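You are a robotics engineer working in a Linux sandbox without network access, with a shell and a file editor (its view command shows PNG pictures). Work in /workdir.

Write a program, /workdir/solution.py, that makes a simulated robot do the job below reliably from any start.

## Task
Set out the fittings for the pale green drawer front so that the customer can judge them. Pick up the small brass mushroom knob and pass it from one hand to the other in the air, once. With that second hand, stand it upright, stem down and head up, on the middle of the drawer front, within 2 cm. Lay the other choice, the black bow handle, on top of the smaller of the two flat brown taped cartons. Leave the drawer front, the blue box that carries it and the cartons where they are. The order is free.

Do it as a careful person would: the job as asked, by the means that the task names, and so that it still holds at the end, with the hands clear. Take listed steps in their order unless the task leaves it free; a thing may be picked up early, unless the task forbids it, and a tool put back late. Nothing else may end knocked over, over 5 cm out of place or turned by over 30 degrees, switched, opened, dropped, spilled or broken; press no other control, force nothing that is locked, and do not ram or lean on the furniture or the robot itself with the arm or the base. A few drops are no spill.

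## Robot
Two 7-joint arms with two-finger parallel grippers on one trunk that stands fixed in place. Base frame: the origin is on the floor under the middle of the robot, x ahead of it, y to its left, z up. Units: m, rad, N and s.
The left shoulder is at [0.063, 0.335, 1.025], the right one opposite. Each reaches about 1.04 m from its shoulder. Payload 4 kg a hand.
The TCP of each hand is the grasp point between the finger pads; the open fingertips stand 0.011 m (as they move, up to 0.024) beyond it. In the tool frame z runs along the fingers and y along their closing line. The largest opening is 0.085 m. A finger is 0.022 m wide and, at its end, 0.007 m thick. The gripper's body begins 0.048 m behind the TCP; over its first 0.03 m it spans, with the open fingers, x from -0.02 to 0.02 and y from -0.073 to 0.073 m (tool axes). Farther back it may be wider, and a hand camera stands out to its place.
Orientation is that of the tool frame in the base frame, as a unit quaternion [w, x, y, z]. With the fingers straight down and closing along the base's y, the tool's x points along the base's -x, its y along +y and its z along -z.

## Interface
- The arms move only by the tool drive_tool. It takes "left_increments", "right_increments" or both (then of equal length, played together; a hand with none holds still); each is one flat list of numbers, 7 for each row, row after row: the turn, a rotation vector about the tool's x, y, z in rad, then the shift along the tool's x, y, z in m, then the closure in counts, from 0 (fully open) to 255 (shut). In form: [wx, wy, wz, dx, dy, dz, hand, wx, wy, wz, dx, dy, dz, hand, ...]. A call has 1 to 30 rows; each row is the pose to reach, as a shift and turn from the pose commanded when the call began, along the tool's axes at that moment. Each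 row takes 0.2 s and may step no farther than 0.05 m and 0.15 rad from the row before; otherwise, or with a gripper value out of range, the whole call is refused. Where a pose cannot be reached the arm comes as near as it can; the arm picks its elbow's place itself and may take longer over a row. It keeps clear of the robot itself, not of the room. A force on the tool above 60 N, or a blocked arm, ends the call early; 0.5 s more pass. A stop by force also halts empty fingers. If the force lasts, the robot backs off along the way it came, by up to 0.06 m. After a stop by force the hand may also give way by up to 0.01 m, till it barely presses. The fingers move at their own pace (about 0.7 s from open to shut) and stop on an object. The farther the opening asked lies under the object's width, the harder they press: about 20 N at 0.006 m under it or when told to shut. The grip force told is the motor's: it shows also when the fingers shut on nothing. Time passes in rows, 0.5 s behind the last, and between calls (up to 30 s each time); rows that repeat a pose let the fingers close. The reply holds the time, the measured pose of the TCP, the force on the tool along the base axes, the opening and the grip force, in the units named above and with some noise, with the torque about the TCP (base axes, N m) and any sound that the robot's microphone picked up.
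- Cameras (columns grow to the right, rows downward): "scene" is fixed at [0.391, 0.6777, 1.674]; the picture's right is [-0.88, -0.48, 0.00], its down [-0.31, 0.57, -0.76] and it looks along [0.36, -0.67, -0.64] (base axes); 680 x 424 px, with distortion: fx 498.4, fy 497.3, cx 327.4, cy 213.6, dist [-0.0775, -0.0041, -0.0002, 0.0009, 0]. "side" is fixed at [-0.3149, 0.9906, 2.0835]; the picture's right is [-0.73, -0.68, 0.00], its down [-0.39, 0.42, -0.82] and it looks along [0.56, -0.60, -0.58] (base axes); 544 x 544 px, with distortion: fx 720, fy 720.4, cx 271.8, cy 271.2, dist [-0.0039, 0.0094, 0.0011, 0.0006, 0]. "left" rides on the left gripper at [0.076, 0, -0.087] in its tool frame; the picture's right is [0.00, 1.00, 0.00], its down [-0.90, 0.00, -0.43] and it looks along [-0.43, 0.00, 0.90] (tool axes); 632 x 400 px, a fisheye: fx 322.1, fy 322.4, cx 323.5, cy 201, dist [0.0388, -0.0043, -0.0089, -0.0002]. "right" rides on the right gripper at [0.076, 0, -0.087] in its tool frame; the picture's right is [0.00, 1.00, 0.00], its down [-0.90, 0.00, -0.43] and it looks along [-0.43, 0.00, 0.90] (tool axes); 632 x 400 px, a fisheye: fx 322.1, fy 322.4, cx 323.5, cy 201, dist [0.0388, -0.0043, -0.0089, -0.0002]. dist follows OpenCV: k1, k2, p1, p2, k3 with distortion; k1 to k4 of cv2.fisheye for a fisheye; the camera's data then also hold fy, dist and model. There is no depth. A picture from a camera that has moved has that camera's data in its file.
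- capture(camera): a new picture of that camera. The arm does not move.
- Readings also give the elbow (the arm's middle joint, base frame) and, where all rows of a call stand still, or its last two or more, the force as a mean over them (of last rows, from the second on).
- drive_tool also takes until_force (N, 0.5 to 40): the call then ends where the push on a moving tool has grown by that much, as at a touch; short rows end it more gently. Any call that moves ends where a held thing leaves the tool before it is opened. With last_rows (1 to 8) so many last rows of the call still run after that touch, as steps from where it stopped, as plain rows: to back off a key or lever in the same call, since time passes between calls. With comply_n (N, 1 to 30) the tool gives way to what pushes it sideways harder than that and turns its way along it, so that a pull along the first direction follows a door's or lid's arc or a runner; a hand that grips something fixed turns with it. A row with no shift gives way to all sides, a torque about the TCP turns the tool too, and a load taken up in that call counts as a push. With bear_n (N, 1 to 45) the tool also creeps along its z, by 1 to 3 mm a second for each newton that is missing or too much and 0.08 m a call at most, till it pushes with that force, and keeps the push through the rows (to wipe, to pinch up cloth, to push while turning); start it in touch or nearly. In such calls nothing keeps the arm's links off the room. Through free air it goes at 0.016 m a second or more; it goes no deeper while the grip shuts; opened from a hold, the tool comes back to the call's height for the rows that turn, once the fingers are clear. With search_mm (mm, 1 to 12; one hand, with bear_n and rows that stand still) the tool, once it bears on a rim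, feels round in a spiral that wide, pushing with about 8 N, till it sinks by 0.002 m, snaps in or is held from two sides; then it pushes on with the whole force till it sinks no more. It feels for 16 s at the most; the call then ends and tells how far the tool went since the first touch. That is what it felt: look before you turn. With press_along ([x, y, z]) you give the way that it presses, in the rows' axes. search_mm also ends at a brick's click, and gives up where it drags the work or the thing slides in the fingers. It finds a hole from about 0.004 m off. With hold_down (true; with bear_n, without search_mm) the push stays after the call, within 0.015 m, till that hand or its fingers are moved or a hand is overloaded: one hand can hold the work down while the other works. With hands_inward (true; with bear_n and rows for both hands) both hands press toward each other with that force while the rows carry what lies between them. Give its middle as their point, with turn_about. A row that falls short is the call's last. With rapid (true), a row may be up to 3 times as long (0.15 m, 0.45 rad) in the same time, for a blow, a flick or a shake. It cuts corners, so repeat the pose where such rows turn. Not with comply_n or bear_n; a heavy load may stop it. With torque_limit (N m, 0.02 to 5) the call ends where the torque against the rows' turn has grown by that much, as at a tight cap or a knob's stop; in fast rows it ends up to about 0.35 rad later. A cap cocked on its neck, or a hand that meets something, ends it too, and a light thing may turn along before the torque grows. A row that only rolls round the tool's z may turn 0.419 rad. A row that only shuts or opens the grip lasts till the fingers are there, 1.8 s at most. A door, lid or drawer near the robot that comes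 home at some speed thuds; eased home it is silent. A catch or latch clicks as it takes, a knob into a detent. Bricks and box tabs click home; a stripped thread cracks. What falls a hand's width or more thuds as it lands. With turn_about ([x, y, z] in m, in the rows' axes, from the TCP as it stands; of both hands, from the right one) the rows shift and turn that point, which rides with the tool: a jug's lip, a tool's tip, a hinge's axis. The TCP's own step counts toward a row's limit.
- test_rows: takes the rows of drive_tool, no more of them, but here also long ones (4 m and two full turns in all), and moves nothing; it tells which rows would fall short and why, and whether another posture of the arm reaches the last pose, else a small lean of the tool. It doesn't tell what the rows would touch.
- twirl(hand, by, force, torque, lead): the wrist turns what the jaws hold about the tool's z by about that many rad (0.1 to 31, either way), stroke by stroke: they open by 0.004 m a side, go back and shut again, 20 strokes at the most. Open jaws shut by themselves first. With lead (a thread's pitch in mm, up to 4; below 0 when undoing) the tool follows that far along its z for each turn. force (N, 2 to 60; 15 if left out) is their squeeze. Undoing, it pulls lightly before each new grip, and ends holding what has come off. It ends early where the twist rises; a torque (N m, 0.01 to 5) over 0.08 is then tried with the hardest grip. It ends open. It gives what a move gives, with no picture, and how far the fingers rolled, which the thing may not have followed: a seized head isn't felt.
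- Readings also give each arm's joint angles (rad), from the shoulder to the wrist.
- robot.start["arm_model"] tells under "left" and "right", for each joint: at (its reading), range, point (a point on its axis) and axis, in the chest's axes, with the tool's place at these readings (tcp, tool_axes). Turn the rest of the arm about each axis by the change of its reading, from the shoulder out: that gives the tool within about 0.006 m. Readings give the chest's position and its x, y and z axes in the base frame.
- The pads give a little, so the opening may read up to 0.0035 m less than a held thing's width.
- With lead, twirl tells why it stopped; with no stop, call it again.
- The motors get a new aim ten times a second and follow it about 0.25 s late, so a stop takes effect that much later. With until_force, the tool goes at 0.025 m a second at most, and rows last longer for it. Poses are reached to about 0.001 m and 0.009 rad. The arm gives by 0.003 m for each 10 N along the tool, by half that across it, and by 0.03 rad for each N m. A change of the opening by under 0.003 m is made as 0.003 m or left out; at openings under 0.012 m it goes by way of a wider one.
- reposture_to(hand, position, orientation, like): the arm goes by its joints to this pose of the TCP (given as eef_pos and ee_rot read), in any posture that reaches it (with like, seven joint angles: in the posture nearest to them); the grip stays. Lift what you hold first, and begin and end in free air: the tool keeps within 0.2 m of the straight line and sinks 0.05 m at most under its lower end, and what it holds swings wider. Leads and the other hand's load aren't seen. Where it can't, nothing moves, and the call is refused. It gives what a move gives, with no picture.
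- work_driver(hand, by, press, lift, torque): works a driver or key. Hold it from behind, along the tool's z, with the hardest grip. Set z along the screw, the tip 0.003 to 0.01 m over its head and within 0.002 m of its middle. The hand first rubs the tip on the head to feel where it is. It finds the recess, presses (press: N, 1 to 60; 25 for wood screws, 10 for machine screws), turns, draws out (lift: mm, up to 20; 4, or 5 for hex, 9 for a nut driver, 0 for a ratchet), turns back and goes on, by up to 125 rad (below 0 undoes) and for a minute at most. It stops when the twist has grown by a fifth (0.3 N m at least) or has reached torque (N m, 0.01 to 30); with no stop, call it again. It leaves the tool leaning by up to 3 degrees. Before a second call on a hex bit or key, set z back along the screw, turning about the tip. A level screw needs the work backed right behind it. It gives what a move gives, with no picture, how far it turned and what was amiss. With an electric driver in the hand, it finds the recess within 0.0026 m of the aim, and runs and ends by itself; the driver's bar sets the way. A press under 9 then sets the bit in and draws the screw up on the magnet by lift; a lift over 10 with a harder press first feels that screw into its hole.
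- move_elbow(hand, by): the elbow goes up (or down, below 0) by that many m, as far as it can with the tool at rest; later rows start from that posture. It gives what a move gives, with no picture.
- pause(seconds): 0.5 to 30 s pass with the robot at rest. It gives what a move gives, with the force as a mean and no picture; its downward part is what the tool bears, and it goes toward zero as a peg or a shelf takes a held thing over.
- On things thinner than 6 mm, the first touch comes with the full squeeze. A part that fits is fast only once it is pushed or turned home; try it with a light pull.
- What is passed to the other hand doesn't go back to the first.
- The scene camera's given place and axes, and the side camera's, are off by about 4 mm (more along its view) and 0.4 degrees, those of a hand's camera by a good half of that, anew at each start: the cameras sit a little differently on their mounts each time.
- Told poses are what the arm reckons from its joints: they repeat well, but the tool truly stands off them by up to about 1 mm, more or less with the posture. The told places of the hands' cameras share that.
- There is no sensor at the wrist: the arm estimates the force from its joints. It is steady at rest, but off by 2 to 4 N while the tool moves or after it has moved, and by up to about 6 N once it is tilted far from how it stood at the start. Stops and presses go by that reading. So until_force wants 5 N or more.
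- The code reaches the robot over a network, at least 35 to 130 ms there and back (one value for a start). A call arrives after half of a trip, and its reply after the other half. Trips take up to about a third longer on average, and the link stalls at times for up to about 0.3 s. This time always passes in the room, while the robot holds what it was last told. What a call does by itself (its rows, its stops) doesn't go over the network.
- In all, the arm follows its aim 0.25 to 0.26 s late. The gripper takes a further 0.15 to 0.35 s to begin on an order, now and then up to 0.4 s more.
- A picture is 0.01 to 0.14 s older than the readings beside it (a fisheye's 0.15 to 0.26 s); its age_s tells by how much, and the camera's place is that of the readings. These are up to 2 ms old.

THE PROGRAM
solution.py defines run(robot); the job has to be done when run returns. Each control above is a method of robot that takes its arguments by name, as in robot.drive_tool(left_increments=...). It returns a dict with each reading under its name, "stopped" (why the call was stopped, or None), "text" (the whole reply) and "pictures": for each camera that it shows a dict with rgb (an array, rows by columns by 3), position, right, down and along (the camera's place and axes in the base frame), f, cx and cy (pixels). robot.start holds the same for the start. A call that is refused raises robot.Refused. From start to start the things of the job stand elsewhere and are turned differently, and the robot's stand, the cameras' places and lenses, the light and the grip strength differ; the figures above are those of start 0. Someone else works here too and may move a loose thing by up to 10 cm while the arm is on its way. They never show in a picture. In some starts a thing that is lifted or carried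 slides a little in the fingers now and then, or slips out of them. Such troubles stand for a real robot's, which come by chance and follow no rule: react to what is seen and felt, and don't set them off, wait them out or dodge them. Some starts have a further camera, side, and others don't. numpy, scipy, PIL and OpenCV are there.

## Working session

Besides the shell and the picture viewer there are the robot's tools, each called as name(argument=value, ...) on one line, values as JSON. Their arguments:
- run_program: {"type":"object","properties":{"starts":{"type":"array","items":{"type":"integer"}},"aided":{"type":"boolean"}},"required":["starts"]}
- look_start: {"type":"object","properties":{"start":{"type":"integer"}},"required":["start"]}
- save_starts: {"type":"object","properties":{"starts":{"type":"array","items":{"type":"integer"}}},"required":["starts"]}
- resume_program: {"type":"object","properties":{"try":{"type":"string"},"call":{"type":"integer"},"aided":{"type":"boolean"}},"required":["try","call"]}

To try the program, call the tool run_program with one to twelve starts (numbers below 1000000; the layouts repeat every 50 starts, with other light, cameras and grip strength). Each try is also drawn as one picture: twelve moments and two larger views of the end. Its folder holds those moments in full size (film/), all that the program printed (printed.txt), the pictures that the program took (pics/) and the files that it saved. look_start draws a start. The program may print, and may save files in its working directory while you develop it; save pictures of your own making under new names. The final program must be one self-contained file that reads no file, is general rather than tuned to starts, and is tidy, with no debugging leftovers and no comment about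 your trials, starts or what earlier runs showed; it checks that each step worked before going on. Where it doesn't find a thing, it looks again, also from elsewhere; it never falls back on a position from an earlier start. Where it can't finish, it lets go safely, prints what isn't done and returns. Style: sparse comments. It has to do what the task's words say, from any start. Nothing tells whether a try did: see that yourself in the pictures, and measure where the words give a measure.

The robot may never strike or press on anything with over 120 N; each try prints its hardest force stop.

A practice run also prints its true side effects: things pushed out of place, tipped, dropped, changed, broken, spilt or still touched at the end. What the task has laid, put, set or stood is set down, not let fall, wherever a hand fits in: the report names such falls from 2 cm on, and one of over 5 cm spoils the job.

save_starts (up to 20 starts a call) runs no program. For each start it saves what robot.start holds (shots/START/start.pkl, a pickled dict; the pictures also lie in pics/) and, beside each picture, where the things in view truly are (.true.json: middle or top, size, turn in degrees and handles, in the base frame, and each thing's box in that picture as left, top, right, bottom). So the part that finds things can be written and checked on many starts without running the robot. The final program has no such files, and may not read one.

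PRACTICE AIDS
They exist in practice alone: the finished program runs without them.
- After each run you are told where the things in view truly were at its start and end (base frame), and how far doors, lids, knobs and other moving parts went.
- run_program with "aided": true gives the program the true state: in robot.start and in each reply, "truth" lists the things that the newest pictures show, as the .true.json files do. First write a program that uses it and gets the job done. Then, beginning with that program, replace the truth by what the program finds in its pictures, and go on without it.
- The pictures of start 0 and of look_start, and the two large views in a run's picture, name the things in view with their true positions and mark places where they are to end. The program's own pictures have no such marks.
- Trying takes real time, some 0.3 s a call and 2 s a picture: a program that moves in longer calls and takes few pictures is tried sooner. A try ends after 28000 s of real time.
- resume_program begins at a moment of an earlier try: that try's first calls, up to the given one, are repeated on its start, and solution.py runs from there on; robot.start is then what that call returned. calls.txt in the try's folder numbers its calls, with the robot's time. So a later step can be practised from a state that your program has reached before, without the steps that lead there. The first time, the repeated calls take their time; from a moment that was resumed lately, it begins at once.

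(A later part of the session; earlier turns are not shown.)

View /workdir/runs/017_start23/film.png

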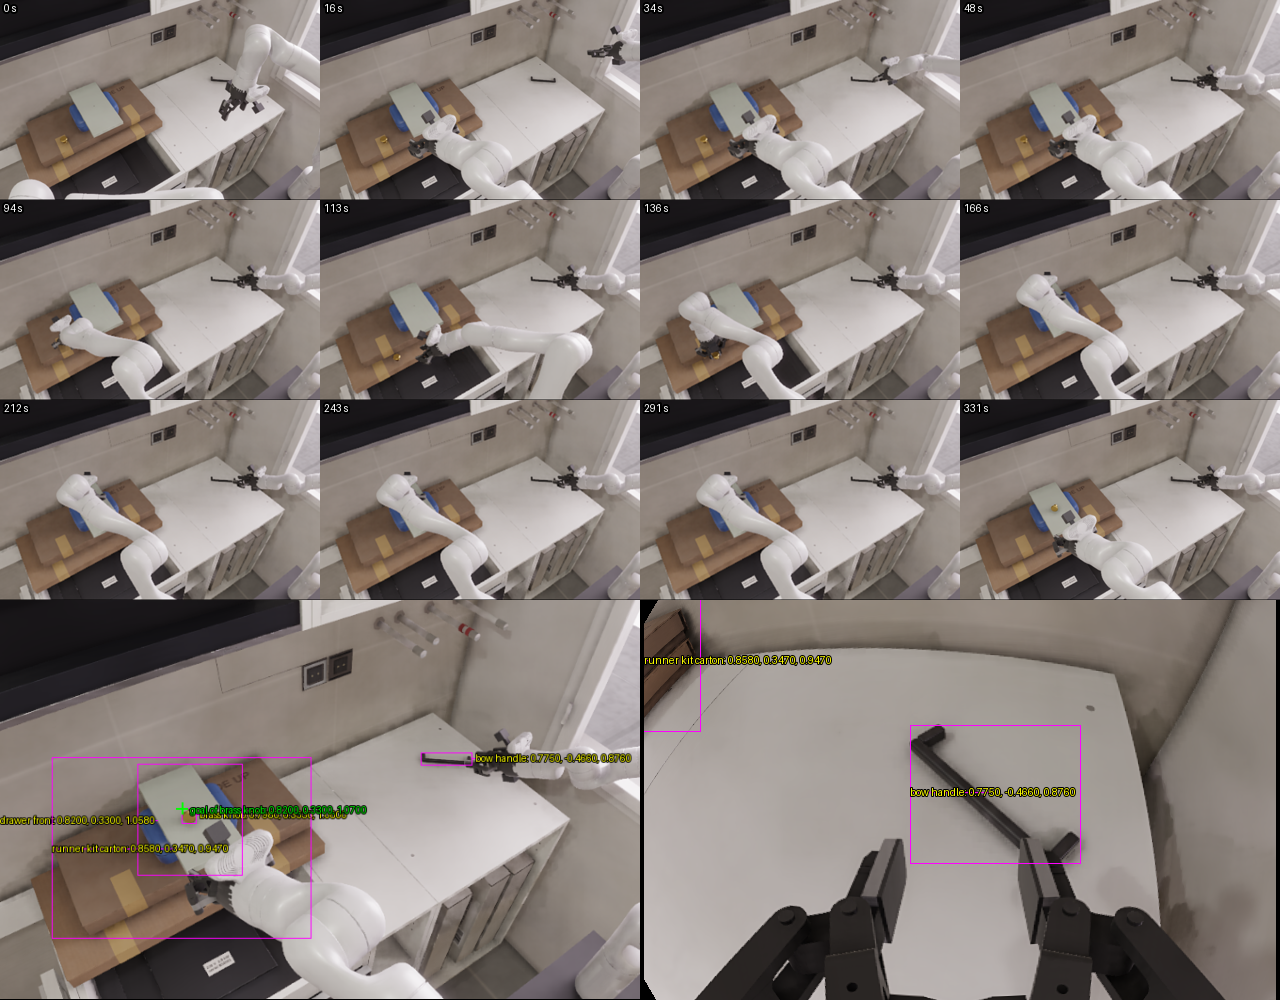

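```bash
cd /workdir; cat src/a_geometry.py
```

```text
"""Lays the bow handle on the small carton, passes the brass knob from hand to
hand and stands it on the middle of the drawer front.

The knob is too small for two slanted grips at once. So the first hand takes it
along its axis (if that is out of reach, after standing it on a nearer spot) and
the second hand takes the head crosswise, from the side.
"""
from collections import namedtuple
from functools import lru_cache
from heapq import heappop, heappush
from itertools import cycle, product

import cv2
import numpy as np
from scipy.sparse.csgraph import dijkstra
from scipy.spatial.distance import cdist
from scipy.spatial.transform import Rotation

HANDS = ("left", "right")
X, Y, UP = np.eye(3)

# Sizes of the things and heights of their tops, in m.
FRONT_SIZE, FRONT_TOP = (0.300, 0.140), 1.067
SMALL_SIZE, SMALL_TOP = (0.262, 0.580), 0.975
LARGE_SIZE, LARGE_TOP = (0.310, 0.660), 0.920
COUNTER_TOP, OVEN_TOP = 0.870, 0.768
BAR_LENGTH, BAR_WIDTH, BAR_HEIGHT, POST_LENGTH = 0.150, 0.009, 0.012, 0.023
# The knob's outline as (radius, height), from the middle of the head's rim.
KNOB_OUTLINE = np.array([(0, 4), (12.8, 4), (15.9, 0), (6.1, -10), (6.1, -18), (9, -22), (0, -22)]) / 1000
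KNOB_WIDTH, KNOB_HEIGHT = 0.031, 0.022
LYING_SLOPE = np.radians(17.5)

WRIST_BACK = 0.3095
UPPER_ARM, FOREARM = 0.4208, 0.3143
MAX_REACH, MAX_BEND = 0.733, 1.97
CAMERA_AT = np.array([0.076, 0.0, -0.087])

Pose = namedtuple("Pose", "p R")
Knob = namedtuple("Knob", "head axis")
Handle = namedtuple("Handle", "bar along posts")


class Setback(Exception):
    """A step did not work; it may be tried again."""


def unit(v):
    return v / np.linalg.norm(v, axis=-1, keepdims=True)


def turn(axis, angle):
    x, y, z = axis
    k = np.array([[0, -z, y], [z, 0, -x], [-y, x, 0]])
    return np.eye(3) + np.sin(angle) * k + (1 - np.cos(angle)) * k @ k


def turn_between(a, b):
    """The least rotation that takes direction a to direction b."""
    normal = np.cross(a, b)
    if np.linalg.norm(normal) < 1e-9:
        return np.eye(3) if a @ b > 0 else turn(Y, np.pi)
    return turn(unit(normal), np.arctan2(np.linalg.norm(normal), a @ b))


def rotvec(R):
    return Rotation.from_matrix(R).as_rotvec()


def heading(v):
    return np.arctan2(v[1], v[0])


def wrapped(angle, period=2 * np.pi):
    return (angle + period / 2) % period - period / 2


def level(angle):
    return np.array([np.cos(angle), np.sin(angle), 0.0])


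def degrees(*angles):
    return np.radians(angles)


def aim(azimuth, dip, roll=0.0):
    """Tool axes with the fingers along a compass angle and dip, camera on top."""
    z = level(azimuth) * np.cos(dip) - UP * np.sin(dip)
    y = level(azimuth - np.pi / 2)
    return np.stack([np.cross(y, z), y, z], 1) @ turn(UP, roll)


def pose_at(point, R, in_tool):
    """The pose that brings a point of the tool frame to a point in the room."""
    return Pose(point - R @ in_tool, R)


def shifted(pose, by):
    return Pose(pose.p + by, pose.R)


def backed(pose, by):
    return shifted(pose, -by * pose.R[:, 2])


def blend(a, b, shares):
    turns = Rotation.from_rotvec(np.outer(shares, rotvec(a.R.T @ b.R))).as_matrix()
    return [Pose(a.p + share * (b.p - a.p), a.R @ R) for share, R in zip(shares, turns)]


def apart(a, b):
    return np.linalg.norm(a.p - b.p), np.linalg.norm(rotvec(a.R.T @ b.R))


def way(poses, step):
    """Steps along straight lines through the poses, without the first."""
    steps = []
    for a, b in zip(poses, poses[1:]):
        distance, angle = apart(a, b)
        n = int(np.ceil(max(distance / step, angle / min(0.12, 6 * step)) - 1e-6))
        steps += blend(a, b, np.arange(1, n + 1) / n) if n else []
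    return steps or [poses[-1]]


def box_points(x, y, z, spacing):
    axes = [np.linspace(a, b, max(2, int(np.ceil(abs(b - a) / spacing)) + 1)) for a, b in (x, y, z)]
    grid = np.stack(np.meshgrid(*axes), -1).reshape(-1, 3)
    return grid[np.any((grid == grid.min(0)) | (grid == grid.max(0)), 1)]


def ring_points(outline, n=24):
    a = np.arange(n) * 2 * np.pi / n
    return np.array([(r * np.cos(t), r * np.sin(t), z) for r, z in outline for t in a])


def fingertip(width):
    return np.sqrt(0.0575 ** 2 - (width / 2 - 0.0057) ** 2) - 0.034


def link_points(a, b, half_x):
    """A finger link between two joints given as (y, z)."""
    side = unit(np.array([b[1] - a[1], a[0] - b[0]])) * 0.006
    end = unit(np.subtract(b, a)) * 0.005
    line = np.linspace(a, b, 2 + int(np.linalg.norm(np.subtract(b, a)) / 0.008))
    rim = np.vstack([line + side, line - side, a - end, b + end])
    return np.array([(x, *yz) for x in (-half_x, 0, half_x) for yz in rim])


def finger_parts(width):
    """Convex parts of the two fingers as points in the tool frame, the pads first."""
    half, tip = width / 2, fingertip(width)
    joint = np.array([half + 0.0075, tip - 0.0445])
    outer, pivot = joint + (0.018, -0.0065), np.array([0.0132, -0.0785])
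    crank = np.array([0.0306, -0.0845]) + 0.0318 * level(heading(joint - pivot) - 1.0)[:2]
    parts = [np.vstack([box_points((-0.011, 0.011), (half, half + 0.007), (tip - 0.037, tip), 0.008),
                        box_points((-0.007, 0.007), (half + 0.008, half + 0.013), (tip - 0.037, tip - 0.007), 0.01)]),
             link_points(joint, outer, 0.014), link_points(outer, crank, 0.014),
             link_points(pivot, (joint + pivot) / 2, 0.0195), link_points((joint + pivot) / 2, joint, 0.016)]
    return [part * (1, side, 1) for part in parts for side in (1, -1)]


@lru_cache(None)
def hand_points(width):
    """Points on the finger pads and on the rest of the hand, in the tool frame."""
    fingers = finger_parts(width)
    body = [box_points((-0.02, 0.02), (-0.04, 0.04), (-0.1, -0.07), 0.02),
            box_points((-0.014, 0.014), (-0.015, 0.015), (-0.07, -0.052), 0.015),
            box_points((-0.055, -0.035), (-0.018, 0.018), (-0.124, -0.086), 0.01),
            box_points((0.06, 0.099), (-0.018, 0.018), (-0.123, -0.086), 0.02),
            box_points((0.04, 0.081), (-0.047, 0.047), (-0.186, -0.134), 0.026),
            ring_points([(0.039, z) for z in np.arange(-0.26, -0.099, 0.02)], 12),
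            ring_points([(0.05, z) for z in (-0.28, -0.31, -0.34)], 10)]
    return np.vstack(fingers[:2]), np.vstack(fingers[2:] + body)


def knob_frame(knob):
    return Pose(knob.head, turn_between(UP, knob.axis))


def knob_points(knob, n=12):
    return knob.head + ring_points(KNOB_OUTLINE[[1, 2, 5]], n) @ knob_frame(knob).R.T


def rest_height(axis):
    """How high the middle of the head's rim is when the knob touches a level top."""
    return -knob_points(Knob(np.zeros(3), axis), n=36)[:, 2].min()


def knob_in_tool(knob, pose):
    return Knob(pose.R.T @ (knob.head - pose.p), pose.R.T @ knob.axis)


def knob_in_room(held, pose):
    return Knob(pose.p + pose.R @ held.head, pose.R @ held.axis)


def rim_width(held):
    """The opening of pads that have the knob across the rim of its head."""
    return KNOB_WIDTH * np.linalg.norm(held.axis[[0, 2]])


def is_lying(knob):
    return abs(knob.axis[2]) < 0.7


def handle_frame(handle):
    return Pose(handle.bar, np.stack([handle.along, handle.posts, np.cross(handle.along, handle.posts)], 1))


def handle_points(handle):
    shape = box_points((-BAR_LENGTH / 2, BAR_LENGTH / 2), (-BAR_WIDTH / 2, BAR_WIDTH / 2 + POST_LENGTH),
                       (-BAR_HEIGHT / 2, BAR_HEIGHT / 2), 0.03)
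    return handle.bar + shape @ handle_frame(handle).R.T


class Slab:
    """A level box, given by the middle of its top."""

    def __init__(self, top, yaw, size, height, rounding=0.0):
        self.top, self.yaw, self.size, self.height = np.array(top, float), yaw, np.array(size), height
        self.R, self.rounding = turn(UP, yaw), rounding

    def at(self, u, v, z=None):
        p = self.top + self.R @ (u, v, 0.0)
        return p if z is None else np.array([p[0], p[1], z])

    def grid(self, pitch, margin=0.0):
        """Rows of points that cover the top."""
        us, vs = (np.arange(-half, half, pitch) for half in self.size / 2 + margin)
        return self.top + us[:, None, None] * self.R[:, 0] + vs[:, None] * self.R[:, 1]

    def local(self, points):
        return (points - self.top) @ self.R

    def inset(self, points):
        """How far inside the outline the points are, seen from above."""
        return (self.size / 2 - abs(self.local(points)[..., :2])).min(-1)

    def distance(self, points):
        half = np.r_[self.size, self.height] / 2
        d = abs(self.local(points) + UP * half[2]) - half + self.rounding
        return np.linalg.norm(np.maximum(d, 0), axis=-1) + np.minimum(d.max(-1), 0) - self.rounding

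    def hides(self, eye, points):
        """Whether the box stands between an eye and the points."""
        half = np.r_[self.size, self.height] / 2 - self.rounding / 3
        start = self.local(eye) + UP * self.height / 2
        sight = (points - eye) @ self.R + 1e-12
        a, b = (-half - start) / sight, (half - start) / sight
        enter, leave = np.minimum(a, b).max(-1), np.maximum(a, b).min(-1)
        return (0 < enter) & (enter < leave) & (enter < 0.995)


class Room:
    """The kitchen unit, placed by the drawer front: u runs to the wall, v to the left."""

    def __init__(self, front):
        self.set_front(front)
        at, self.yaw = front.at, front.yaw
        self.small = Slab(at(0.038, 0.017, SMALL_TOP), self.yaw, SMALL_SIZE, 0.055)
        self.large = Slab(at(-0.002, 0.053, LARGE_TOP), self.yaw + 0.03, LARGE_SIZE, 0.05)
        self.counter = Slab(at(-0.11, -0.57, COUNTER_TOP), self.yaw, (0.62, 0.72), COUNTER_TOP)
        self.oven = Slab(at(-0.1, 0.075, OVEN_TOP), self.yaw, (0.59, 0.57), OVEN_TOP)
        self.fixed = [Slab(at(u, v, z), self.yaw, size, height) for u, v, z, size, height in (
            (-0.43, 0.075, COUNTER_TOP, (0.07, 0.57), 0.87),  # the oven's front
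            (-0.11, 0.8, COUNTER_TOP, (0.62, 0.88), 0.87),  # the open cabinet beside it
            (0.44, 0, 2.5, (0.5, 4), 2.5), (0, -1.2, 2.5, (4, 0.5), 2.5),  # walls
            (0.02, 0.4, 2.5, (0.4, 1.9), 1.0), (0.09, -0.8, 1.3, (0.23, 0.33), 0.06))]  # wall cabinets, pipes
        self.loose = {}

    def set_front(self, front):
        self.front = front
        self.box = Slab(front.at(0.02, 0, 1.049), front.yaw, (0.138, 0.21), 0.1, rounding=0.018)

    def tops(self):
        return [self.front, self.small, self.large, self.counter, self.oven]

    def blocks(self):
        """What may hide a thing on a top."""
        return [self.front, self.box, self.small, self.large, self.counter, self.fixed[0]]

    def solids(self):
        return self.tops() + [self.box] + self.fixed + list(self.loose.values())

    def height_under(self, points):
        return np.max([top.top[2] * ((top.inset(points) > 0) & (top.top[2] < points[..., 2] + 0.005)) for top in self.tops()], 0)

    def hazard(self, points, radius):
        """How bad it would be to lose a thing at these points: it falls far, or onto an edge."""
        heights = np.array([self.height_under(points + radius * level(self.yaw + a)) for a in degrees(45, 135, 225, 315)])
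        return points[..., 2] - heights.min(0) + np.ptp(heights, axis=0)

    def distance(self, points, most=0.06):
        """The least distance of a set of points from the room."""
        middle = points.mean(0)
        radius = np.linalg.norm(points - middle, axis=1).max()
        near = [s for s in self.solids() if s.distance(middle) < radius + most]
        return min([s.distance(points).min() for s in near] + [most])

    def gap(self, pose, width, load=None):
        """Clearance of a hand; the pads and what they hold may come closer than the rest."""
        pads, rest = hand_points(width)
        if load is not None:
            pads = np.vstack([pads, load])
        return min(self.distance(pose.p + pads @ pose.R.T) + 0.005, self.distance(pose.p + rest @ pose.R.T))

    def free_radius(self, top, points):
        """How far points on a top are from its edges and from what stands on or over it."""
        others = [s for s in (*self.tops(), self.box, *self.loose.values()) if s.top[2] > top.top[2] + 1e-3]
        flat = [np.linalg.norm(np.maximum(abs(s.local(points)[..., :2]) - s.size / 2, 0), axis=-1) for s in others]
        return np.min([top.inset(points)] + flat, 0)

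    def spots(self, top, spacing=0.02):
        us, vs = (np.arange(-s / 2 + 0.01, s / 2, spacing) for s in top.size)
        points = np.array([top.at(u, v) for u in us for v in vs])
        return points, self.free_radius(top, points)


def damped_inverse(J):
    return J.T @ np.linalg.inv(J @ J.T + 1e-4 * np.eye(6))


class Chain:
    """Kinematics of one arm."""

    EASY = np.array([0, 0.4, 0, 1.4, 0, 0.8, 0])

    def __init__(self, start, hand):
        model = start["arm_model"][hand]
        chest, axes = np.array(start["chest position"]), np.array(start["chest axes"])
        self.zero = np.array(model["at"])
        self.low, self.high = np.array(model["range"]).T
        self.points = chest + np.array(model["point"]) @ axes
        self.axes = unit(np.array(model["axis"]) @ axes)
        self.tool = Pose(chest + np.array(model["tcp"]) @ axes, (np.array(model["tool_axes"]) @ axes).T)
        self.shoulder = self.points[1]

    def forward(self, q):
        R, t, points, axes = np.eye(3), np.zeros(3), [], []
        for point, axis, angle in zip(self.points, self.axes, q - self.zero):
            points.append(R @ point + t)
            axes.append(R @ axis)
            S = turn(axis, angle)
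            t, R = t + R @ (point - S @ point), R @ S
        return Pose(R @ self.tool.p + t, R @ self.tool.R), np.array(points), np.array(axes)

    def track(self, q, goal, rounds, elbow_up=False):
        """The least joint motion towards a pose, as the arm itself makes it, and what is left."""
        for _ in range(rounds + 1):
            pose, points, axes = self.forward(q)
            error = np.r_[goal.p - pose.p, 0.3 * rotvec(goal.R @ pose.R.T)]
            if np.linalg.norm(error) < 3e-4 and not elbow_up:
                break
            J = np.vstack([np.cross(axes, pose.p - points).T, 0.3 * axes.T])
            inverse = damped_inverse(J)
            pinned = np.where(inverse @ error > 0, q >= self.high - 0.03, q <= self.low + 0.03)
            if pinned.any():
                inverse = damped_inverse(J * ~pinned)
            step = inverse @ error
            if elbow_up:
                pull = -q * (0, 0, 0.3, 0, 0.06, 0, 0.03)
                step += pull - inverse @ (J @ pull)
            q = np.clip(q + step / max(1, abs(step).max() / 0.3), self.low + 0.03, self.high - 0.03)
        return q, np.linalg.norm(error)

    def posture(self, goal):
        """An elbow-up posture for a pose, or None."""
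        seed = self.EASY.copy()
        seed[0] = heading(self.wrist(goal) - self.shoulder) * np.sign(self.axes[0, 2])
        q, error = self.track(self.track(seed, goal, 25, elbow_up=True)[0], goal, 30)
        return q if error < 1e-3 else None

    def wrist(self, pose):
        return pose.p - WRIST_BACK * pose.R[:, 2]

    def stretch(self, pose):
        return np.linalg.norm(self.wrist(pose) - self.shoulder)

    def forearm(self, pose):
        """The direction of the forearm with the elbow up."""
        reach = self.wrist(pose) - self.shoulder
        length = min(np.linalg.norm(reach), UPPER_ARM + FOREARM)
        out = reach / length
        cosine = (FOREARM ** 2 + length ** 2 - UPPER_ARM ** 2) / (2 * FOREARM * length)
        return cosine * out - np.sqrt(max(0, 1 - cosine ** 2)) * unit(UP - out * out[2])

    def bend(self, pose):
        return np.arccos(np.clip(self.forearm(pose) @ pose.R[:, 2], -1, 1))

    def reaches(self, pose):
        return 0.3 < self.stretch(pose) < MAX_REACH and self.bend(pose) < MAX_BEND

    def within_reach(self, pose):
        """The pose itself or, if it is too far, one that leans or lies nearer to the shoulder."""
        for _ in range(15):
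            excess = max((self.stretch(pose) - MAX_REACH) / WRIST_BACK, (self.bend(pose) - MAX_BEND) / 2)
            if excess < 5e-4:
                break
            out = unit(pose.p - self.shoulder)
            if pose.R[2, 2] < -0.85 or pose.R[:, 2] @ out < 0.3:
                pose = Pose(pose.p, turn(unit(np.cross(pose.R[:, 2], out)), min(0.1, excess)) @ pose.R)
            else:
                pose = shifted(pose, -excess * WRIST_BACK * level(heading(out)))
        return pose

    def strain(self, pose):
        """A cost for an arm that is nearly straight or tightly folded."""
        s = self.stretch(pose)
        return max(0, s - 0.7) / 0.03 + max(0, s - 0.728) / 0.004 + max(0, 0.45 - s) / 0.045

    def bearing(self, point):
        return heading(point - self.shoulder)

    def links(self, q):
        """Points on the middle line of the upper arm and the forearm."""
        points = self.forward(q)[1]
        return np.vstack([np.linspace(points[2], points[3], 4), np.linspace(points[3], points[5], 7)])
```

```bash
cd /workdir; cat src/c_plans.py
```

```text
# Planning

KNOB_JAWS, TIGHT_JAWS, HANDLE_JAWS, PASS_JAWS = 0.044, 0.038, 0.042, 0.048
AXIAL_HOLD, SLANT_HOLD, TIP_HOLD = np.array([(0, 0, 0.011), (0.002, 0, 0.013), (-0.003, 0, 0.017)])
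PASS_HOLD, PASS_DIP = np.array([0.0035, 0.0, 0.013]), np.radians(14)
PAD_GRID = np.array([(x, 0, z) for x in np.arange(-0.009, 0.0091, 0.0005) for z in np.arange(-0.012, -0.0019, 0.0005)])
GOOD_GAP, LEAST_GAP = 0.010, 0.002
GIVER_STOPS = [(name, dip) for dip in (90, 30) for name in ("upright", "inverted", "lying")]
TAKER_STOPS = [("upright", 30)] + [(name, dip) for name in ("lying", "inverted") for dip in (90, 60, 30)]


def best_plan(chain, options, penalty):
    """The cheapest of (cost, pose, ...) options once a costly penalty (None: no good) is added."""
    best, best_cost = None, np.inf
    for option in sorted(options, key=lambda o: o[0]):
        if option[0] >= best_cost - 0.05:
            break
        extra = penalty(*option[1:])
        if extra is not None and option[0] + extra < best_cost and chain.posture(option[1]) is not None:
            best, best_cost = option, option[0] + extra
    return best and (best_cost, *best[1:])


def approach_penalty(room, chain, pose, widths, least=LEAST_GAP, backs=(0.02, 0.045, 0.07)):
    """A cost for the tightest place on the way along the fingers to a pose."""
    gap = np.inf
    for back, width in [(0, w) for w in widths] + [(b, widths[0]) for b in backs]:
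        gap = min(gap, room.gap(chain.within_reach(backed(pose, back)), width))
        if gap < least:
            return None
    return 8 * (max(0, GOOD_GAP - gap) / GOOD_GAP) ** 2


def pad_hold(R, height, width, wish):
    """The place between the pads, nearest to the wish, to hold a point at this height with the pads clear of the top below."""
    tip = fingertip(width) * UP
    corners = tip + np.array([(x, y, 0) for x in (-0.011, 0.011) for y in (-width / 2 - 0.007, width / 2 + 0.007)])
    lowest = (corners @ R[2]).min() - 0.001
    if wish @ R[2] - lowest <= height:
        return wish
    holds = tip + PAD_GRID
    holds = holds[holds @ R[2] - lowest <= height]
    return holds[np.linalg.norm(holds - wish, axis=1).argmin()] if len(holds) else None


def plan_view(room, chain, target, swing=0.0, distance=0.26):
    """A pose in free air from which the hand's camera sees the place round a point."""
    options, place = [], target + ring_points([(0.016, 0)], 6)
    for turned, steep in product(np.radians(np.arange(-60, 61, 15)), np.radians(np.arange(25, 91, 5))):
        R = aim(chain.bearing(target) + turned, steep - np.radians(12))
        sight = aim(chain.bearing(target) + turned, steep)[:, 2]
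        for far in distance + np.arange(0, 0.31, 0.03):
            if chain.reaches(pose := pose_at(target - far * sight, R, CAMERA_AT)):
                options.append((chain.strain(pose) + 2 * abs(turned - swing) + 2 * abs(steep - 0.96) + 8 * far, pose))

    def penalty(pose):
        if room.gap(pose, KNOB_JAWS) < 0.04:
            return None
        return 4 * np.any([block.hides(pose.p + pose.R @ CAMERA_AT, place) for block in room.blocks()], 0).mean()

    return best_plan(chain, options, penalty)


def hold_angle(axis):
    """The knob's axis in the tool: 0 with the head to the camera, 90 degrees with it to the palm."""
    return np.arctan2(-axis[2], axis[0])


def held_axis(angle):
    return np.array([np.cos(angle), 0, -np.sin(angle)])


def knob_grips(chain, knob, dips=np.radians(np.r_[20:70:5, 70:121:10])):
    """Grips on the knob as (cost, pose): across the rim of its head or, if it lies, from any side."""
    bearing, ground = chain.bearing(knob.head), knob.head[2] - rest_height(knob.axis)
    if is_lying(knob):
        grips = [(heading(knob.axis) + skew, dip, 0, 12 * abs(wrapped(skew, np.pi)), knob.head - 0.008 * abs(np.sin(skew)) * knob.axis)
                 for skew in np.radians(np.arange(0, 360, 10)) for dip in dips]
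    else:
        grips = [(bearing + swing, dip, roll, 6 * abs(roll), knob.head)
                 for swing in np.radians(np.arange(-90, 91, 6)) for dip in dips
                 for roll in (degrees(0, -11, 11, -22, 22) if dip < 1 and knob.axis[2] > 0 else [0])]
    for azimuth, dip, roll, cost, point in grips:
        R = aim(azimuth, dip, roll)
        if dip > 1.2:
            wishes = [(0, AXIAL_HOLD), (1.8, AXIAL_HOLD + 0.006 * X), (1.8, AXIAL_HOLD - 0.006 * X)]
        else:
            wishes = [(0, AXIAL_HOLD if dip > 0.65 else SLANT_HOLD), (3, TIP_HOLD)]
        for extra, wish in wishes:
            hold = pad_hold(R, point[2] - ground, KNOB_WIDTH, wish)
            if hold is not None and chain.reaches(pose := pose_at(point, R, hold)):
                yield cost + extra + chain.strain(pose) + 0.5 * (1 - np.cos(azimuth - bearing)), pose


def resting_ways(axis):
    """For each way in which the held knob can be set down, the tool's axes that do it."""
    ways = {}
    for name, end in (("upright", axis), ("inverted", -axis)):
        dip = hold_angle(end)
        if abs(axis[1]) < 0.45 and 0 < dip < 2:
            ways[name] = turn_between(aim(0, dip) @ end, UP) @ aim(0, dip)
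    dips = np.radians(np.arange(22, 129, 4))
    slopes = axis[0] * np.cos(dips) - axis[2] * np.sin(dips)
    best = np.argmin(abs(slopes - np.sin(LYING_SLOPE)) + 0.1 * abs(dips - 1))
    if -0.1 < slopes[best] < 0.56:
        ways["lying"] = aim(0, dips[best])
    return ways


def resting_dips(axis):
    return {name: np.arctan2(-R[2, 2], R[0, 2]) for name, R in resting_ways(axis).items()}


def can_pass(held):
    return abs(held.axis[2]) > 0.985 and abs(held.head[0]) < 0.0035


def giver_wish(held):
    """How far a hold is from one that serves for the pass."""
    if can_pass(held):
        return 12 * np.linalg.norm(held.axis[:2])
    dips = resting_dips(held.axis)
    flat = max(dips.get("upright", 0), dips.get("inverted", 0))
    return 6 + 2 * abs(flat - 0.9) if flat > 0.34 else 14 if "lying" in dips else 40


def taker_wish(held):
    """How far a hold is from one that stands the knob on the drawer front."""
    dips = resting_dips(held.axis)
    if dips.get("upright", 0) > 0.2:
        return min(8, 12 * abs(dips["upright"] - 0.4))
    return 14 + 2 * abs(dips["lying"] - 0.9) if "lying" in dips else 22 if "inverted" in dips else 40


def plan_knob_pick(room, chain, knob, wish):
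    """The best grip on the knob as (cost, pose, opening); in a tight corner the hand may brush what is near."""
    options = [(cost + wish(knob_in_tool(knob, pose)), pose) for cost, pose in knob_grips(chain, knob)]
    options = [(cost + 2 * (jaws < KNOB_JAWS), pose, jaws) for cost, pose in options for jaws in (KNOB_JAWS, TIGHT_JAWS)]
    for least in (LEAST_GAP, -0.008):
        if plan := best_plan(chain, options, lambda pose, jaws: approach_penalty(room, chain, pose, (jaws, KNOB_WIDTH), least)):
            return plan
    return None


def plan_standing(room, chain, held, spot, axes, leans=(0,), shorts=(0,)):
    """The pose that sets a held knob on a spot; if need be leaning a little, or short of the spot."""
    bearing, options = chain.bearing(spot), []
    for lean in leans:
        leaning = turn(Y, lean) @ axes
        axis = leaning @ held.axis
        down = KNOB_HEIGHT if axis[2] > 0.9 else 0.006
        base = spot + UP * (rest_height(axis) - down * axis[2])
        for azimuth, short in product(bearing + np.radians(np.arange(-100, 101, 4)), shorts):
            pose = pose_at(base - short * level(bearing), turn(UP, azimuth) @ leaning, held.head - down * held.axis)
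            if chain.reaches(pose):
                options.append((chain.strain(pose) + 20 * abs(lean) + 400 * short + 2 * (1 - np.cos(azimuth - bearing)), pose))
    plan = best_plan(chain, options, lambda pose: approach_penalty(room, chain, pose, (KNOB_JAWS, KNOB_WIDTH), backs=(0.02, 0.05)))
    return plan and plan[1]


def plan_on_front(room, chain, held):
    """The pose that stands the knob on the drawer front, with its foot just short of the drill mark."""
    ways, leans = resting_ways(held.axis), np.radians(np.r_[-9:0:3, 0:11:0.6])
    if "upright" not in ways:
        return None
    return plan_standing(room, chain, held, room.front.top, ways["upright"], leans, (0.008, 0.011, 0.014))


def plan_put_down(room, chain, held, near, stops):
    """A pose that sets the knob down for a new grip; stops are (way up, dip of that grip), the best first."""
    ways, places = resting_ways(held.axis), []
    for top in (room.small, room.large, room.counter):
        points, frees = room.spots(top, 0.0125 if top is room.large else 0.02)
        costs = 6 * np.linalg.norm(points - near, axis=1) + room.hazard(points, 0.09)
        places += [(point, cost, min(free, 0.07)) for point, cost, free in zip(points, costs, frees) if free > 0.024]
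    for name, dip in [(name, np.radians(dip)) for name, dip in stops if name in ways]:
        spots = []
        for point, cost, free in places:
            bearing = chain.bearing(point)
            regrip = pose_at(point + KNOB_HEIGHT * UP, aim(bearing, dip), AXIAL_HOLD)
            if chain.reaches(regrip) and chain.reaches(Pose(point + 0.02 * UP, turn(UP, bearing) @ ways[name])):
                spots.append((cost + 0.3 * chain.strain(regrip) + (0.15 if name == "lying" else 0.05) / free, point))
        spots = [point for _, point in sorted(spots, key=lambda spot: spot[0])]
        for point in spots[:30] + spots[30::15]:
            head = point + KNOB_HEIGHT * UP
            regrips = [(abs(swing), pose_at(head, aim(chain.bearing(point) + swing, dip), AXIAL_HOLD)) for swing in degrees(*range(-90, 91, 6))]
            if best_plan(chain, regrips, lambda pose: approach_penalty(room, chain, pose, (KNOB_JAWS,), 0.007)):
                if pose := plan_standing(room, chain, held, point, ways[name], degrees(0, 4, 8)):
                    return pose
    return None


def crosswise(axis, side):
    """The taker's axes in those of the giver, who holds the knob with its head to the palm or away from it."""
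    return aim(side * np.pi / 2, -np.sign(axis[2]) * np.pi / 2).T @ aim(0, PASS_DIP)


def taker_pose(giver, held, side):
    return pose_at(giver.p + giver.R @ held.head, giver.R @ crosswise(held.axis, side), PASS_HOLD)


def plan_pass(room, giver, taker, axis):
    """The giver's pose for the pass, low over the drawer front, and the side that the taker comes from."""
    options, held = [], Knob(AXIAL_HOLD, axis)
    crossings = [(side, crosswise(axis, side)) for side in (-1, 1)]
    rolls = np.radians(np.arange(-60, 61, 10) if axis[2] < 0 else np.r_[-130:-69:10, 70:131:10])
    bearing = taker.bearing(room.front.top)
    for swing, dip, roll in product(np.radians(np.arange(-40, 41, 10)), degrees(-5, 0, 5, 10, 15, 20), rolls):
        R = aim(bearing + swing, dip, roll)
        for side, crossing in crossings:
            if (first_R := R @ crossing.T)[2, 0] <= 0:
                continue
            for u, rise in product((-0.02, -0.06, -0.1), (0.065, 0.08, 0.095, 0.12)):
                head = room.front.at(u, 0, FRONT_TOP + rise)
                first, second = pose_at(head, first_R, AXIAL_HOLD), pose_at(head, R, PASS_HOLD)
                if taker.reaches(second) and giver.reaches(first) and giver.reaches(backed(first, 0.05)):
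                    cost = 30 * rise - 10 * u + abs(roll) + abs(swing) + giver.strain(first) + taker.strain(second)
                    options.append((cost, first, side))

    def penalty(first, side):
        second = taker_pose(first, held, side)
        if min(room.gap(pose, PASS_JAWS) for pose in (first, backed(first, 0.07), second, backed(second, 0.09))) < 0.02:
            return None
        return None if taker.posture(second) is None else 0

    plan = best_plan(giver, options, penalty)
    return plan and plan[1:]


def handle_in_tool(handle, pose):
    """The handle in the tool frame, once the pads have turned it square."""
    skew = turn(UP, wrapped(heading(pose.R[:, 1]) + np.pi / 2 - heading(handle.along), np.pi))
    return Handle(pose.R.T @ (handle.bar - pose.p), pose.R.T @ skew @ handle.along, pose.R.T @ skew @ handle.posts)


def handle_grip(handle, azimuth, dip):
    R = aim(azimuth, dip)
    return pose_at(handle.bar + 0.002 * UP, R, pad_hold(R, BAR_HEIGHT / 2 + 0.0012, BAR_WIDTH, np.array([0, 0, 0.015])))


def handle_grips(chain, handle):
    """Grips across the middle of the bar as (cost, pose, dip)."""
    for side, skew, dip in product((0, np.pi), degrees(0, -15, 15, -30, 30, -42, 42), np.radians(np.arange(30, 101, 5))):
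        azimuth = heading(handle.along) + side + skew
        if chain.reaches(pose := handle_grip(handle, azimuth, dip)):
            yield chain.strain(pose) + 8 * abs(skew) - 2 * np.cos(azimuth - chain.bearing(handle.bar)) - dip, pose, dip


def plan_laying(room, chain, held, top, spots, spread=90):
    """The pose that lays a held handle flat, well inside the free part of a top."""
    up = np.cross(held.along, held.posts)
    flat = turn_between(up * np.sign(up @ (1, 0, -1)), UP)
    flat = turn(UP, np.pi / 2 - heading(-flat[:, 1])) @ flat
    outline, options = handle_points(held), []
    for spot in spots:
        for swing in np.radians(np.arange(-spread, spread + 1, 10)):
            pose = pose_at(spot + UP * BAR_HEIGHT / 2, turn(UP, chain.bearing(spot) + swing) @ flat, held.bar)
            if chain.reaches(shifted(pose, 0.01 * UP)):
                free = room.free_radius(top, pose.p + outline @ pose.R.T).min()
                if free > 0.012:
                    options.append((chain.strain(pose) + 0.08 / min(free, 0.05) + abs(swing), pose))
    return best_plan(chain, options, lambda pose: approach_penalty(room, chain, shifted(pose, 0.002 * UP), (HANDLE_JAWS, BAR_WIDTH)))


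def free_spots(room, top, least, spacing):
    points, free = room.spots(top, spacing)
    return points[free > least]


def handy_spots(room, chain):
    """Spots on the counter where the arm can take the handle at any slant."""
    spots = free_spots(room, room.counter, 0.09, 0.03)
    return spots[np.argsort(abs(np.linalg.norm((spots - chain.shoulder)[:, :2], axis=1) - 0.66))[:25]]


def plan_handle_pick(room, chain, handle):
    """The best grip on the handle; one that can also lay it on the carton is preferred."""
    spots, laying = free_spots(room, room.small, 0.04, 0.025), {}

    def penalty(pose, dip):
        tight = approach_penalty(room, chain, pose, (HANDLE_JAWS, BAR_WIDTH))
        if tight is None:
            return None
        if dip not in laying:
            square = handle_grip(handle, heading(handle.along), dip)
            plan = plan_laying(room, chain, handle_in_tool(handle, square), room.small, spots, 50)
            laying[dip] = min(plan[0], 9) if plan else 9
        return tight + laying[dip]

    return best_plan(chain, list(handle_grips(chain, handle)), penalty)


def footprint(thing):
    """A box round a loose thing, to keep the hands off it."""
    if isinstance(thing, Knob):
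        return Slab(thing.head + UP * (0.03 - rest_height(thing.axis)), 0, (0.042, 0.042), 0.03)
    middle = thing.bar + thing.posts * POST_LENGTH / 2
    return Slab(middle + 0.008 * UP, heading(thing.along), (BAR_LENGTH, BAR_WIDTH + POST_LENGTH), 0.02)


def displacement(old, new):
    """The shift and the turn about the vertical between two sightings of a thing."""
    if isinstance(old, Handle):
        return new.bar - old.bar, wrapped(heading(new.along) - heading(old.along), np.pi)
    if abs(new.axis[2] - old.axis[2]) > 0.3:
        return new.head - old.head, np.pi
    return new.head - old.head, wrapped(heading(new.axis) - heading(old.axis)) if is_lying(old) else 0.0
```

```bash
cd /workdir; cat src/d_arms.py
```

```text
# Motion

OPENINGS = (0.0, 0.0084, 0.018, 0.0319, 0.042, 0.0519, 0.0693, 0.0853)
CLOSURES = (255, 230, 200, 160, 130, 100, 50, 0)


class Router:
    """Finds a way for an arm that keeps off the room and the other arm: short, and low with a load."""

    def __init__(self, arm, room, goal, margin):
        self.arm, self.room, self.chain, self.margin = arm, room, arm.chain, margin
        self.ends = [arm.goal, goal]
        self.most_twist = np.pi if arm.load is None else max(3.0, abs(arm.joints).max() + 0.01)
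        self.end_gaps = [room.gap(end, arm.span(), arm.load) - 0.002 for end in self.ends]
        self.other = arm.other.body(arm.other.goal, arm.other.joints)
        posture = self.chain.posture(goal)
        self.goal_spacing = self.spacing(goal, arm.joints if posture is None else posture)
        self.least_spacing = min(0.03, self.spacing(arm.goal, arm.joints) - 0.003, self.goal_spacing - 0.003)

    def spacing(self, pose, joints):
        (points, thickness), (others, other_thickness) = self.arm.body(pose, joints), self.other
        return (cdist(points, others) - thickness[:, None] - other_thickness).min()

    def is_clear(self, pose):
        near_ends = [gap + 0.12 * np.linalg.norm(pose.p - end.p) for end, gap in zip(self.ends, self.end_gaps)]
        gap = self.room.gap(pose, self.arm.span(), self.arm.load)
        return gap >= min(self.margin, *near_ends) and self.chain.stretch(pose) > 0.29

    def stations(self):
        """The start, the goal, and poses at which the way may turn."""
        room, load = self.room, self.arm.load
        poses = [backed(end, back) for end in self.ends for back in (0.04, 0.09, 0.16)]
        for pose in blend(*self.ends, (0, 0.25, 0.5, 0.75, 1)):
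            clear = 0.07 if load is None else 0.024 - (load @ pose.R[2]).min()
            heights = [top + clear for top in (LARGE_TOP, SMALL_TOP, FRONT_TOP, FRONT_TOP + 0.05, FRONT_TOP + 0.13)]
            for back, z in product((0, 0.06, 0.14, 0.25), heights + [pose.p[2]]):
                poses.append(Pose(np.r_[(pose.p - back * level(self.chain.bearing(pose.p)))[:2], z], pose.R))
        return self.ends + [pose for pose in map(self.chain.within_reach, poses) if self.is_clear(pose)]

    def tolls(self, stations):
        """The cost of going straight from each station to each other one."""
        places, load = np.array([pose.p for pose in stations]), self.arm.load
        i, j = np.triu_indices(len(places), 1)
        points = np.linspace(places[i], places[j], 8)
        blocked = np.any([(block.distance(points) < 0.005).any(0) for block in self.room.blocks()], 0)
        hazard = 0 if load is None else self.room.hazard(points, 0.02 + 0.4 * np.ptp(load, axis=0).max()).mean(0)
        tolls = np.zeros((len(places), len(places)))
        tolls[i, j] = np.linalg.norm(places[i] - places[j], axis=1) * (1 + 12 * hazard) + 2 * blocked + 0.03
        return tolls + tolls.T

    def leg(self, a, b, joints):
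        """The steps from one pose to another and the posture they end in, if the way is free."""
        steps = [self.chain.within_reach(pose) for pose in way([a, b], 0.035 if self.arm.load is None else 0.022)]
        if not all(map(self.is_clear, steps[len(steps) // 2::-1] + steps[len(steps) // 2 + 1:])):
            return None
        for pose in steps:
            joints, error = self.chain.track(joints, pose, 6)
            if (error > 0.004 or abs(joints).max() > self.most_twist or self.spacing(pose, joints) < self.least_spacing
                    or self.room.distance(self.chain.links(joints), 0.08) < 0.062):
                return None
        return steps, joints

    def search(self, budget=300):
        if self.goal_spacing < 0.008:
            return None
        stations = self.stations()
        tolls = self.tolls(stations)
        to_go = dijkstra(tolls, indices=1)
        reached, queue, at, cost = {0: ([], self.arm.joints)}, [], 0, 0.0
        while at != 1:
            for n in set(range(len(stations))) - set(reached):
                heappush(queue, (cost + tolls[at, n] + 1.2 * to_go[n], cost + tolls[at, n], at, n))
            leg = None
            while leg is None:
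                if not queue or budget == 0:
                    return None
                _, cost, before, at = heappop(queue)
                if at not in reached:
                    leg, budget = self.leg(stations[before], stations[at], reached[before][1]), budget - 1
            reached[at] = reached[before][0] + leg[0] + leg[0][-1:], leg[1]
        return reached[1][0]


class Arm:
    """One arm with its hand: what it was told, what it reads and what it holds."""

    def __init__(self, robot, hand):
        self.robot, self.hand, self.chain = robot, hand, Chain(robot.start, hand)
        self.other, self.load, self.closure = None, None, 0
        self.read(robot.start)
        self.goal = self.pose

    def read(self, reply):
        w, x, y, z = reply[self.hand + "_ee_rot"]
        self.pose = Pose(np.array(reply[self.hand + "_eef_pos"]), Rotation.from_quat([x, y, z, w]).as_matrix())
        self.joints = np.array(reply[self.hand + "_joint angles"])
        self.width = reply[self.hand + "_gripper_width"]

    def take(self, reply):
        """Takes in a reply; tells why the arm stopped early, if it did."""
        stopped = reply["stopped"]
        if stopped:
            reply = self.robot.pause(seconds=0.6)
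        for arm in (self, self.other):
            arm.read(reply)
            if not arm.holds():
                arm.load = None
        if stopped:
            self.goal = self.pose
        return stopped

    def holds(self):
        return self.closure == 255 and self.width > 0.004

    def span(self):
        return round(float(np.clip(self.width, 0.002, 0.085)), 3)

    def body(self, pose, joints):
        """Points on the hand and the arm, and how thick it is round them."""
        hand, links = pose.p + np.vstack(hand_points(self.span()))[::5] @ pose.R.T, self.chain.links(joints)
        return np.vstack([hand, links]), np.r_[np.full(len(hand), 0.005), np.full(len(links), 0.048)]

    def drive(self, poses, **options):
        """Plays a row for each pose; tells why the arm stopped early, if it did."""
        poses = [step for a, b in zip([self.goal] + poses, poses) for step in way([a, b], 0.045)]
        for first in range(0, len(poses), 30):
            part, (p, R) = poses[first:first + 30], self.goal
            rows = [float(x) for pose in part for x in (*rotvec(R.T @ pose.R), *(R.T @ (pose.p - p)), self.closure)]
            reply = self.robot.drive_tool(**{self.hand + "_increments": rows}, **options)
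            self.goal = part[-1]
            if stopped := self.take(reply):
                return stopped
        distance, angle = apart(self.goal, self.pose)
        if distance > 0.012 or angle > 0.07:
            self.goal = self.pose
            return "the arm fell short"
        return None

    def follow(self, poses):
        if reason := self.drive(poses):
            raise Setback(f"{self.hand} hand: {reason}")

    def steps_to(self, pose, step):
        steps = [self.chain.within_reach(p) for p in way([self.goal, pose], step)]
        return steps + steps[-1:]

    def line(self, pose, step):
        self.follow(self.steps_to(pose, step))

    def touch(self, pose, force, step):
        """Creeps to a pose, or till something is in the way; tells how far off it ended."""
        self.drive(way([self.goal, pose], step) + [pose], until_force=force)
        return apart(self.pose, pose)[0]

    def reach(self, pose, force):
        """Creeps to a pose and makes up for what the arm stands off it; tells whether it got there."""
        if self.touch(pose, force, 0.004) > 0.005:
            return False
        error = np.maximum(pose.p - self.pose.p, (-1, -1, -0.001))
        if np.linalg.norm(error) > 0.0012:
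            self.touch(shifted(self.goal, error), force, 0.004)
        return apart(self.pose, pose)[0] < 0.004

    def jaws(self, width):
        self.closure = int(round(np.interp(width, OPENINGS, CLOSURES)))
        if abs(self.width - width) > 0.002:
            self.drive([self.goal])
        if width and abs(self.width - width) > 0.004:
            self.drive([self.goal] * 3)

    def grip(self, least, most):
        self.jaws(0)
        self.drive([self.goal] * 2)
        return least < self.width < most

    def withdraw(self, by):
        """Draws the fingers back along their length."""
        near = backed(self.pose, 0.03)
        steps = way([self.pose, near], 0.006) + way([near, backed(self.pose, by)], 0.015)
        self.drive([self.chain.within_reach(pose) for pose in steps + steps[-1:]])

    def travel(self, room, goal):
        """Goes to a pose by a free way; tells whether there was one."""
        if max(apart(self.goal, goal)) < 0.001:
            return True
        # From rest it reaches straight out first: a turn with the upper arm upright winds up the shoulder.
        if self.is_resting(room):
            self.route(room, self.rest_pose(room.yaw, 0.56, 0.2, 50), 0.03)
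        return self.route(room, goal, 0.03 if self.load is None else 0.017) or self.route(room, goal, 0.011)

    def route(self, room, goal, margin):
        if steps := Router(self, room, goal, margin).search():
            self.follow(steps)
        return bool(steps)

    def rest_pose(self, yaw, out=0.42, up=0.28, dip=32):
        azimuth = yaw + np.sign(self.chain.shoulder[1]) * 0.15
        return Pose(self.chain.shoulder + out * level(azimuth) + up * UP, aim(azimuth, np.radians(dip)))

    def is_resting(self, room):
        return max(apart(self.goal, self.rest_pose(room.yaw))) < 0.03

    def is_wound_up(self):
        return abs(self.joints[::2]).max() > 2.15

    def unwind(self, pose):
        """Goes through free air to a pose, into an elbow-up posture."""
        x, y, z, w = Rotation.from_matrix(pose.R).as_quat().tolist()
        reply = self.robot.reposture_to(hand=self.hand, position=pose.p.tolist(), orientation=[w, x, y, z],
                                        like=self.chain.posture(pose).tolist())
        self.goal = pose
        if stopped := self.take(reply):
            raise Setback(f"{self.hand} hand: {stopped}")

    def rest(self, room):
        """Goes out of the way if it can; tells whether it did."""
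        pose = self.rest_pose(room.yaw)
        if not (self.is_resting(room) or self.travel(room, pose)):
            return False
        if abs(wrapped(self.joints - self.chain.posture(pose))).max() > 0.6:
            self.unwind(pose)
        return True
```

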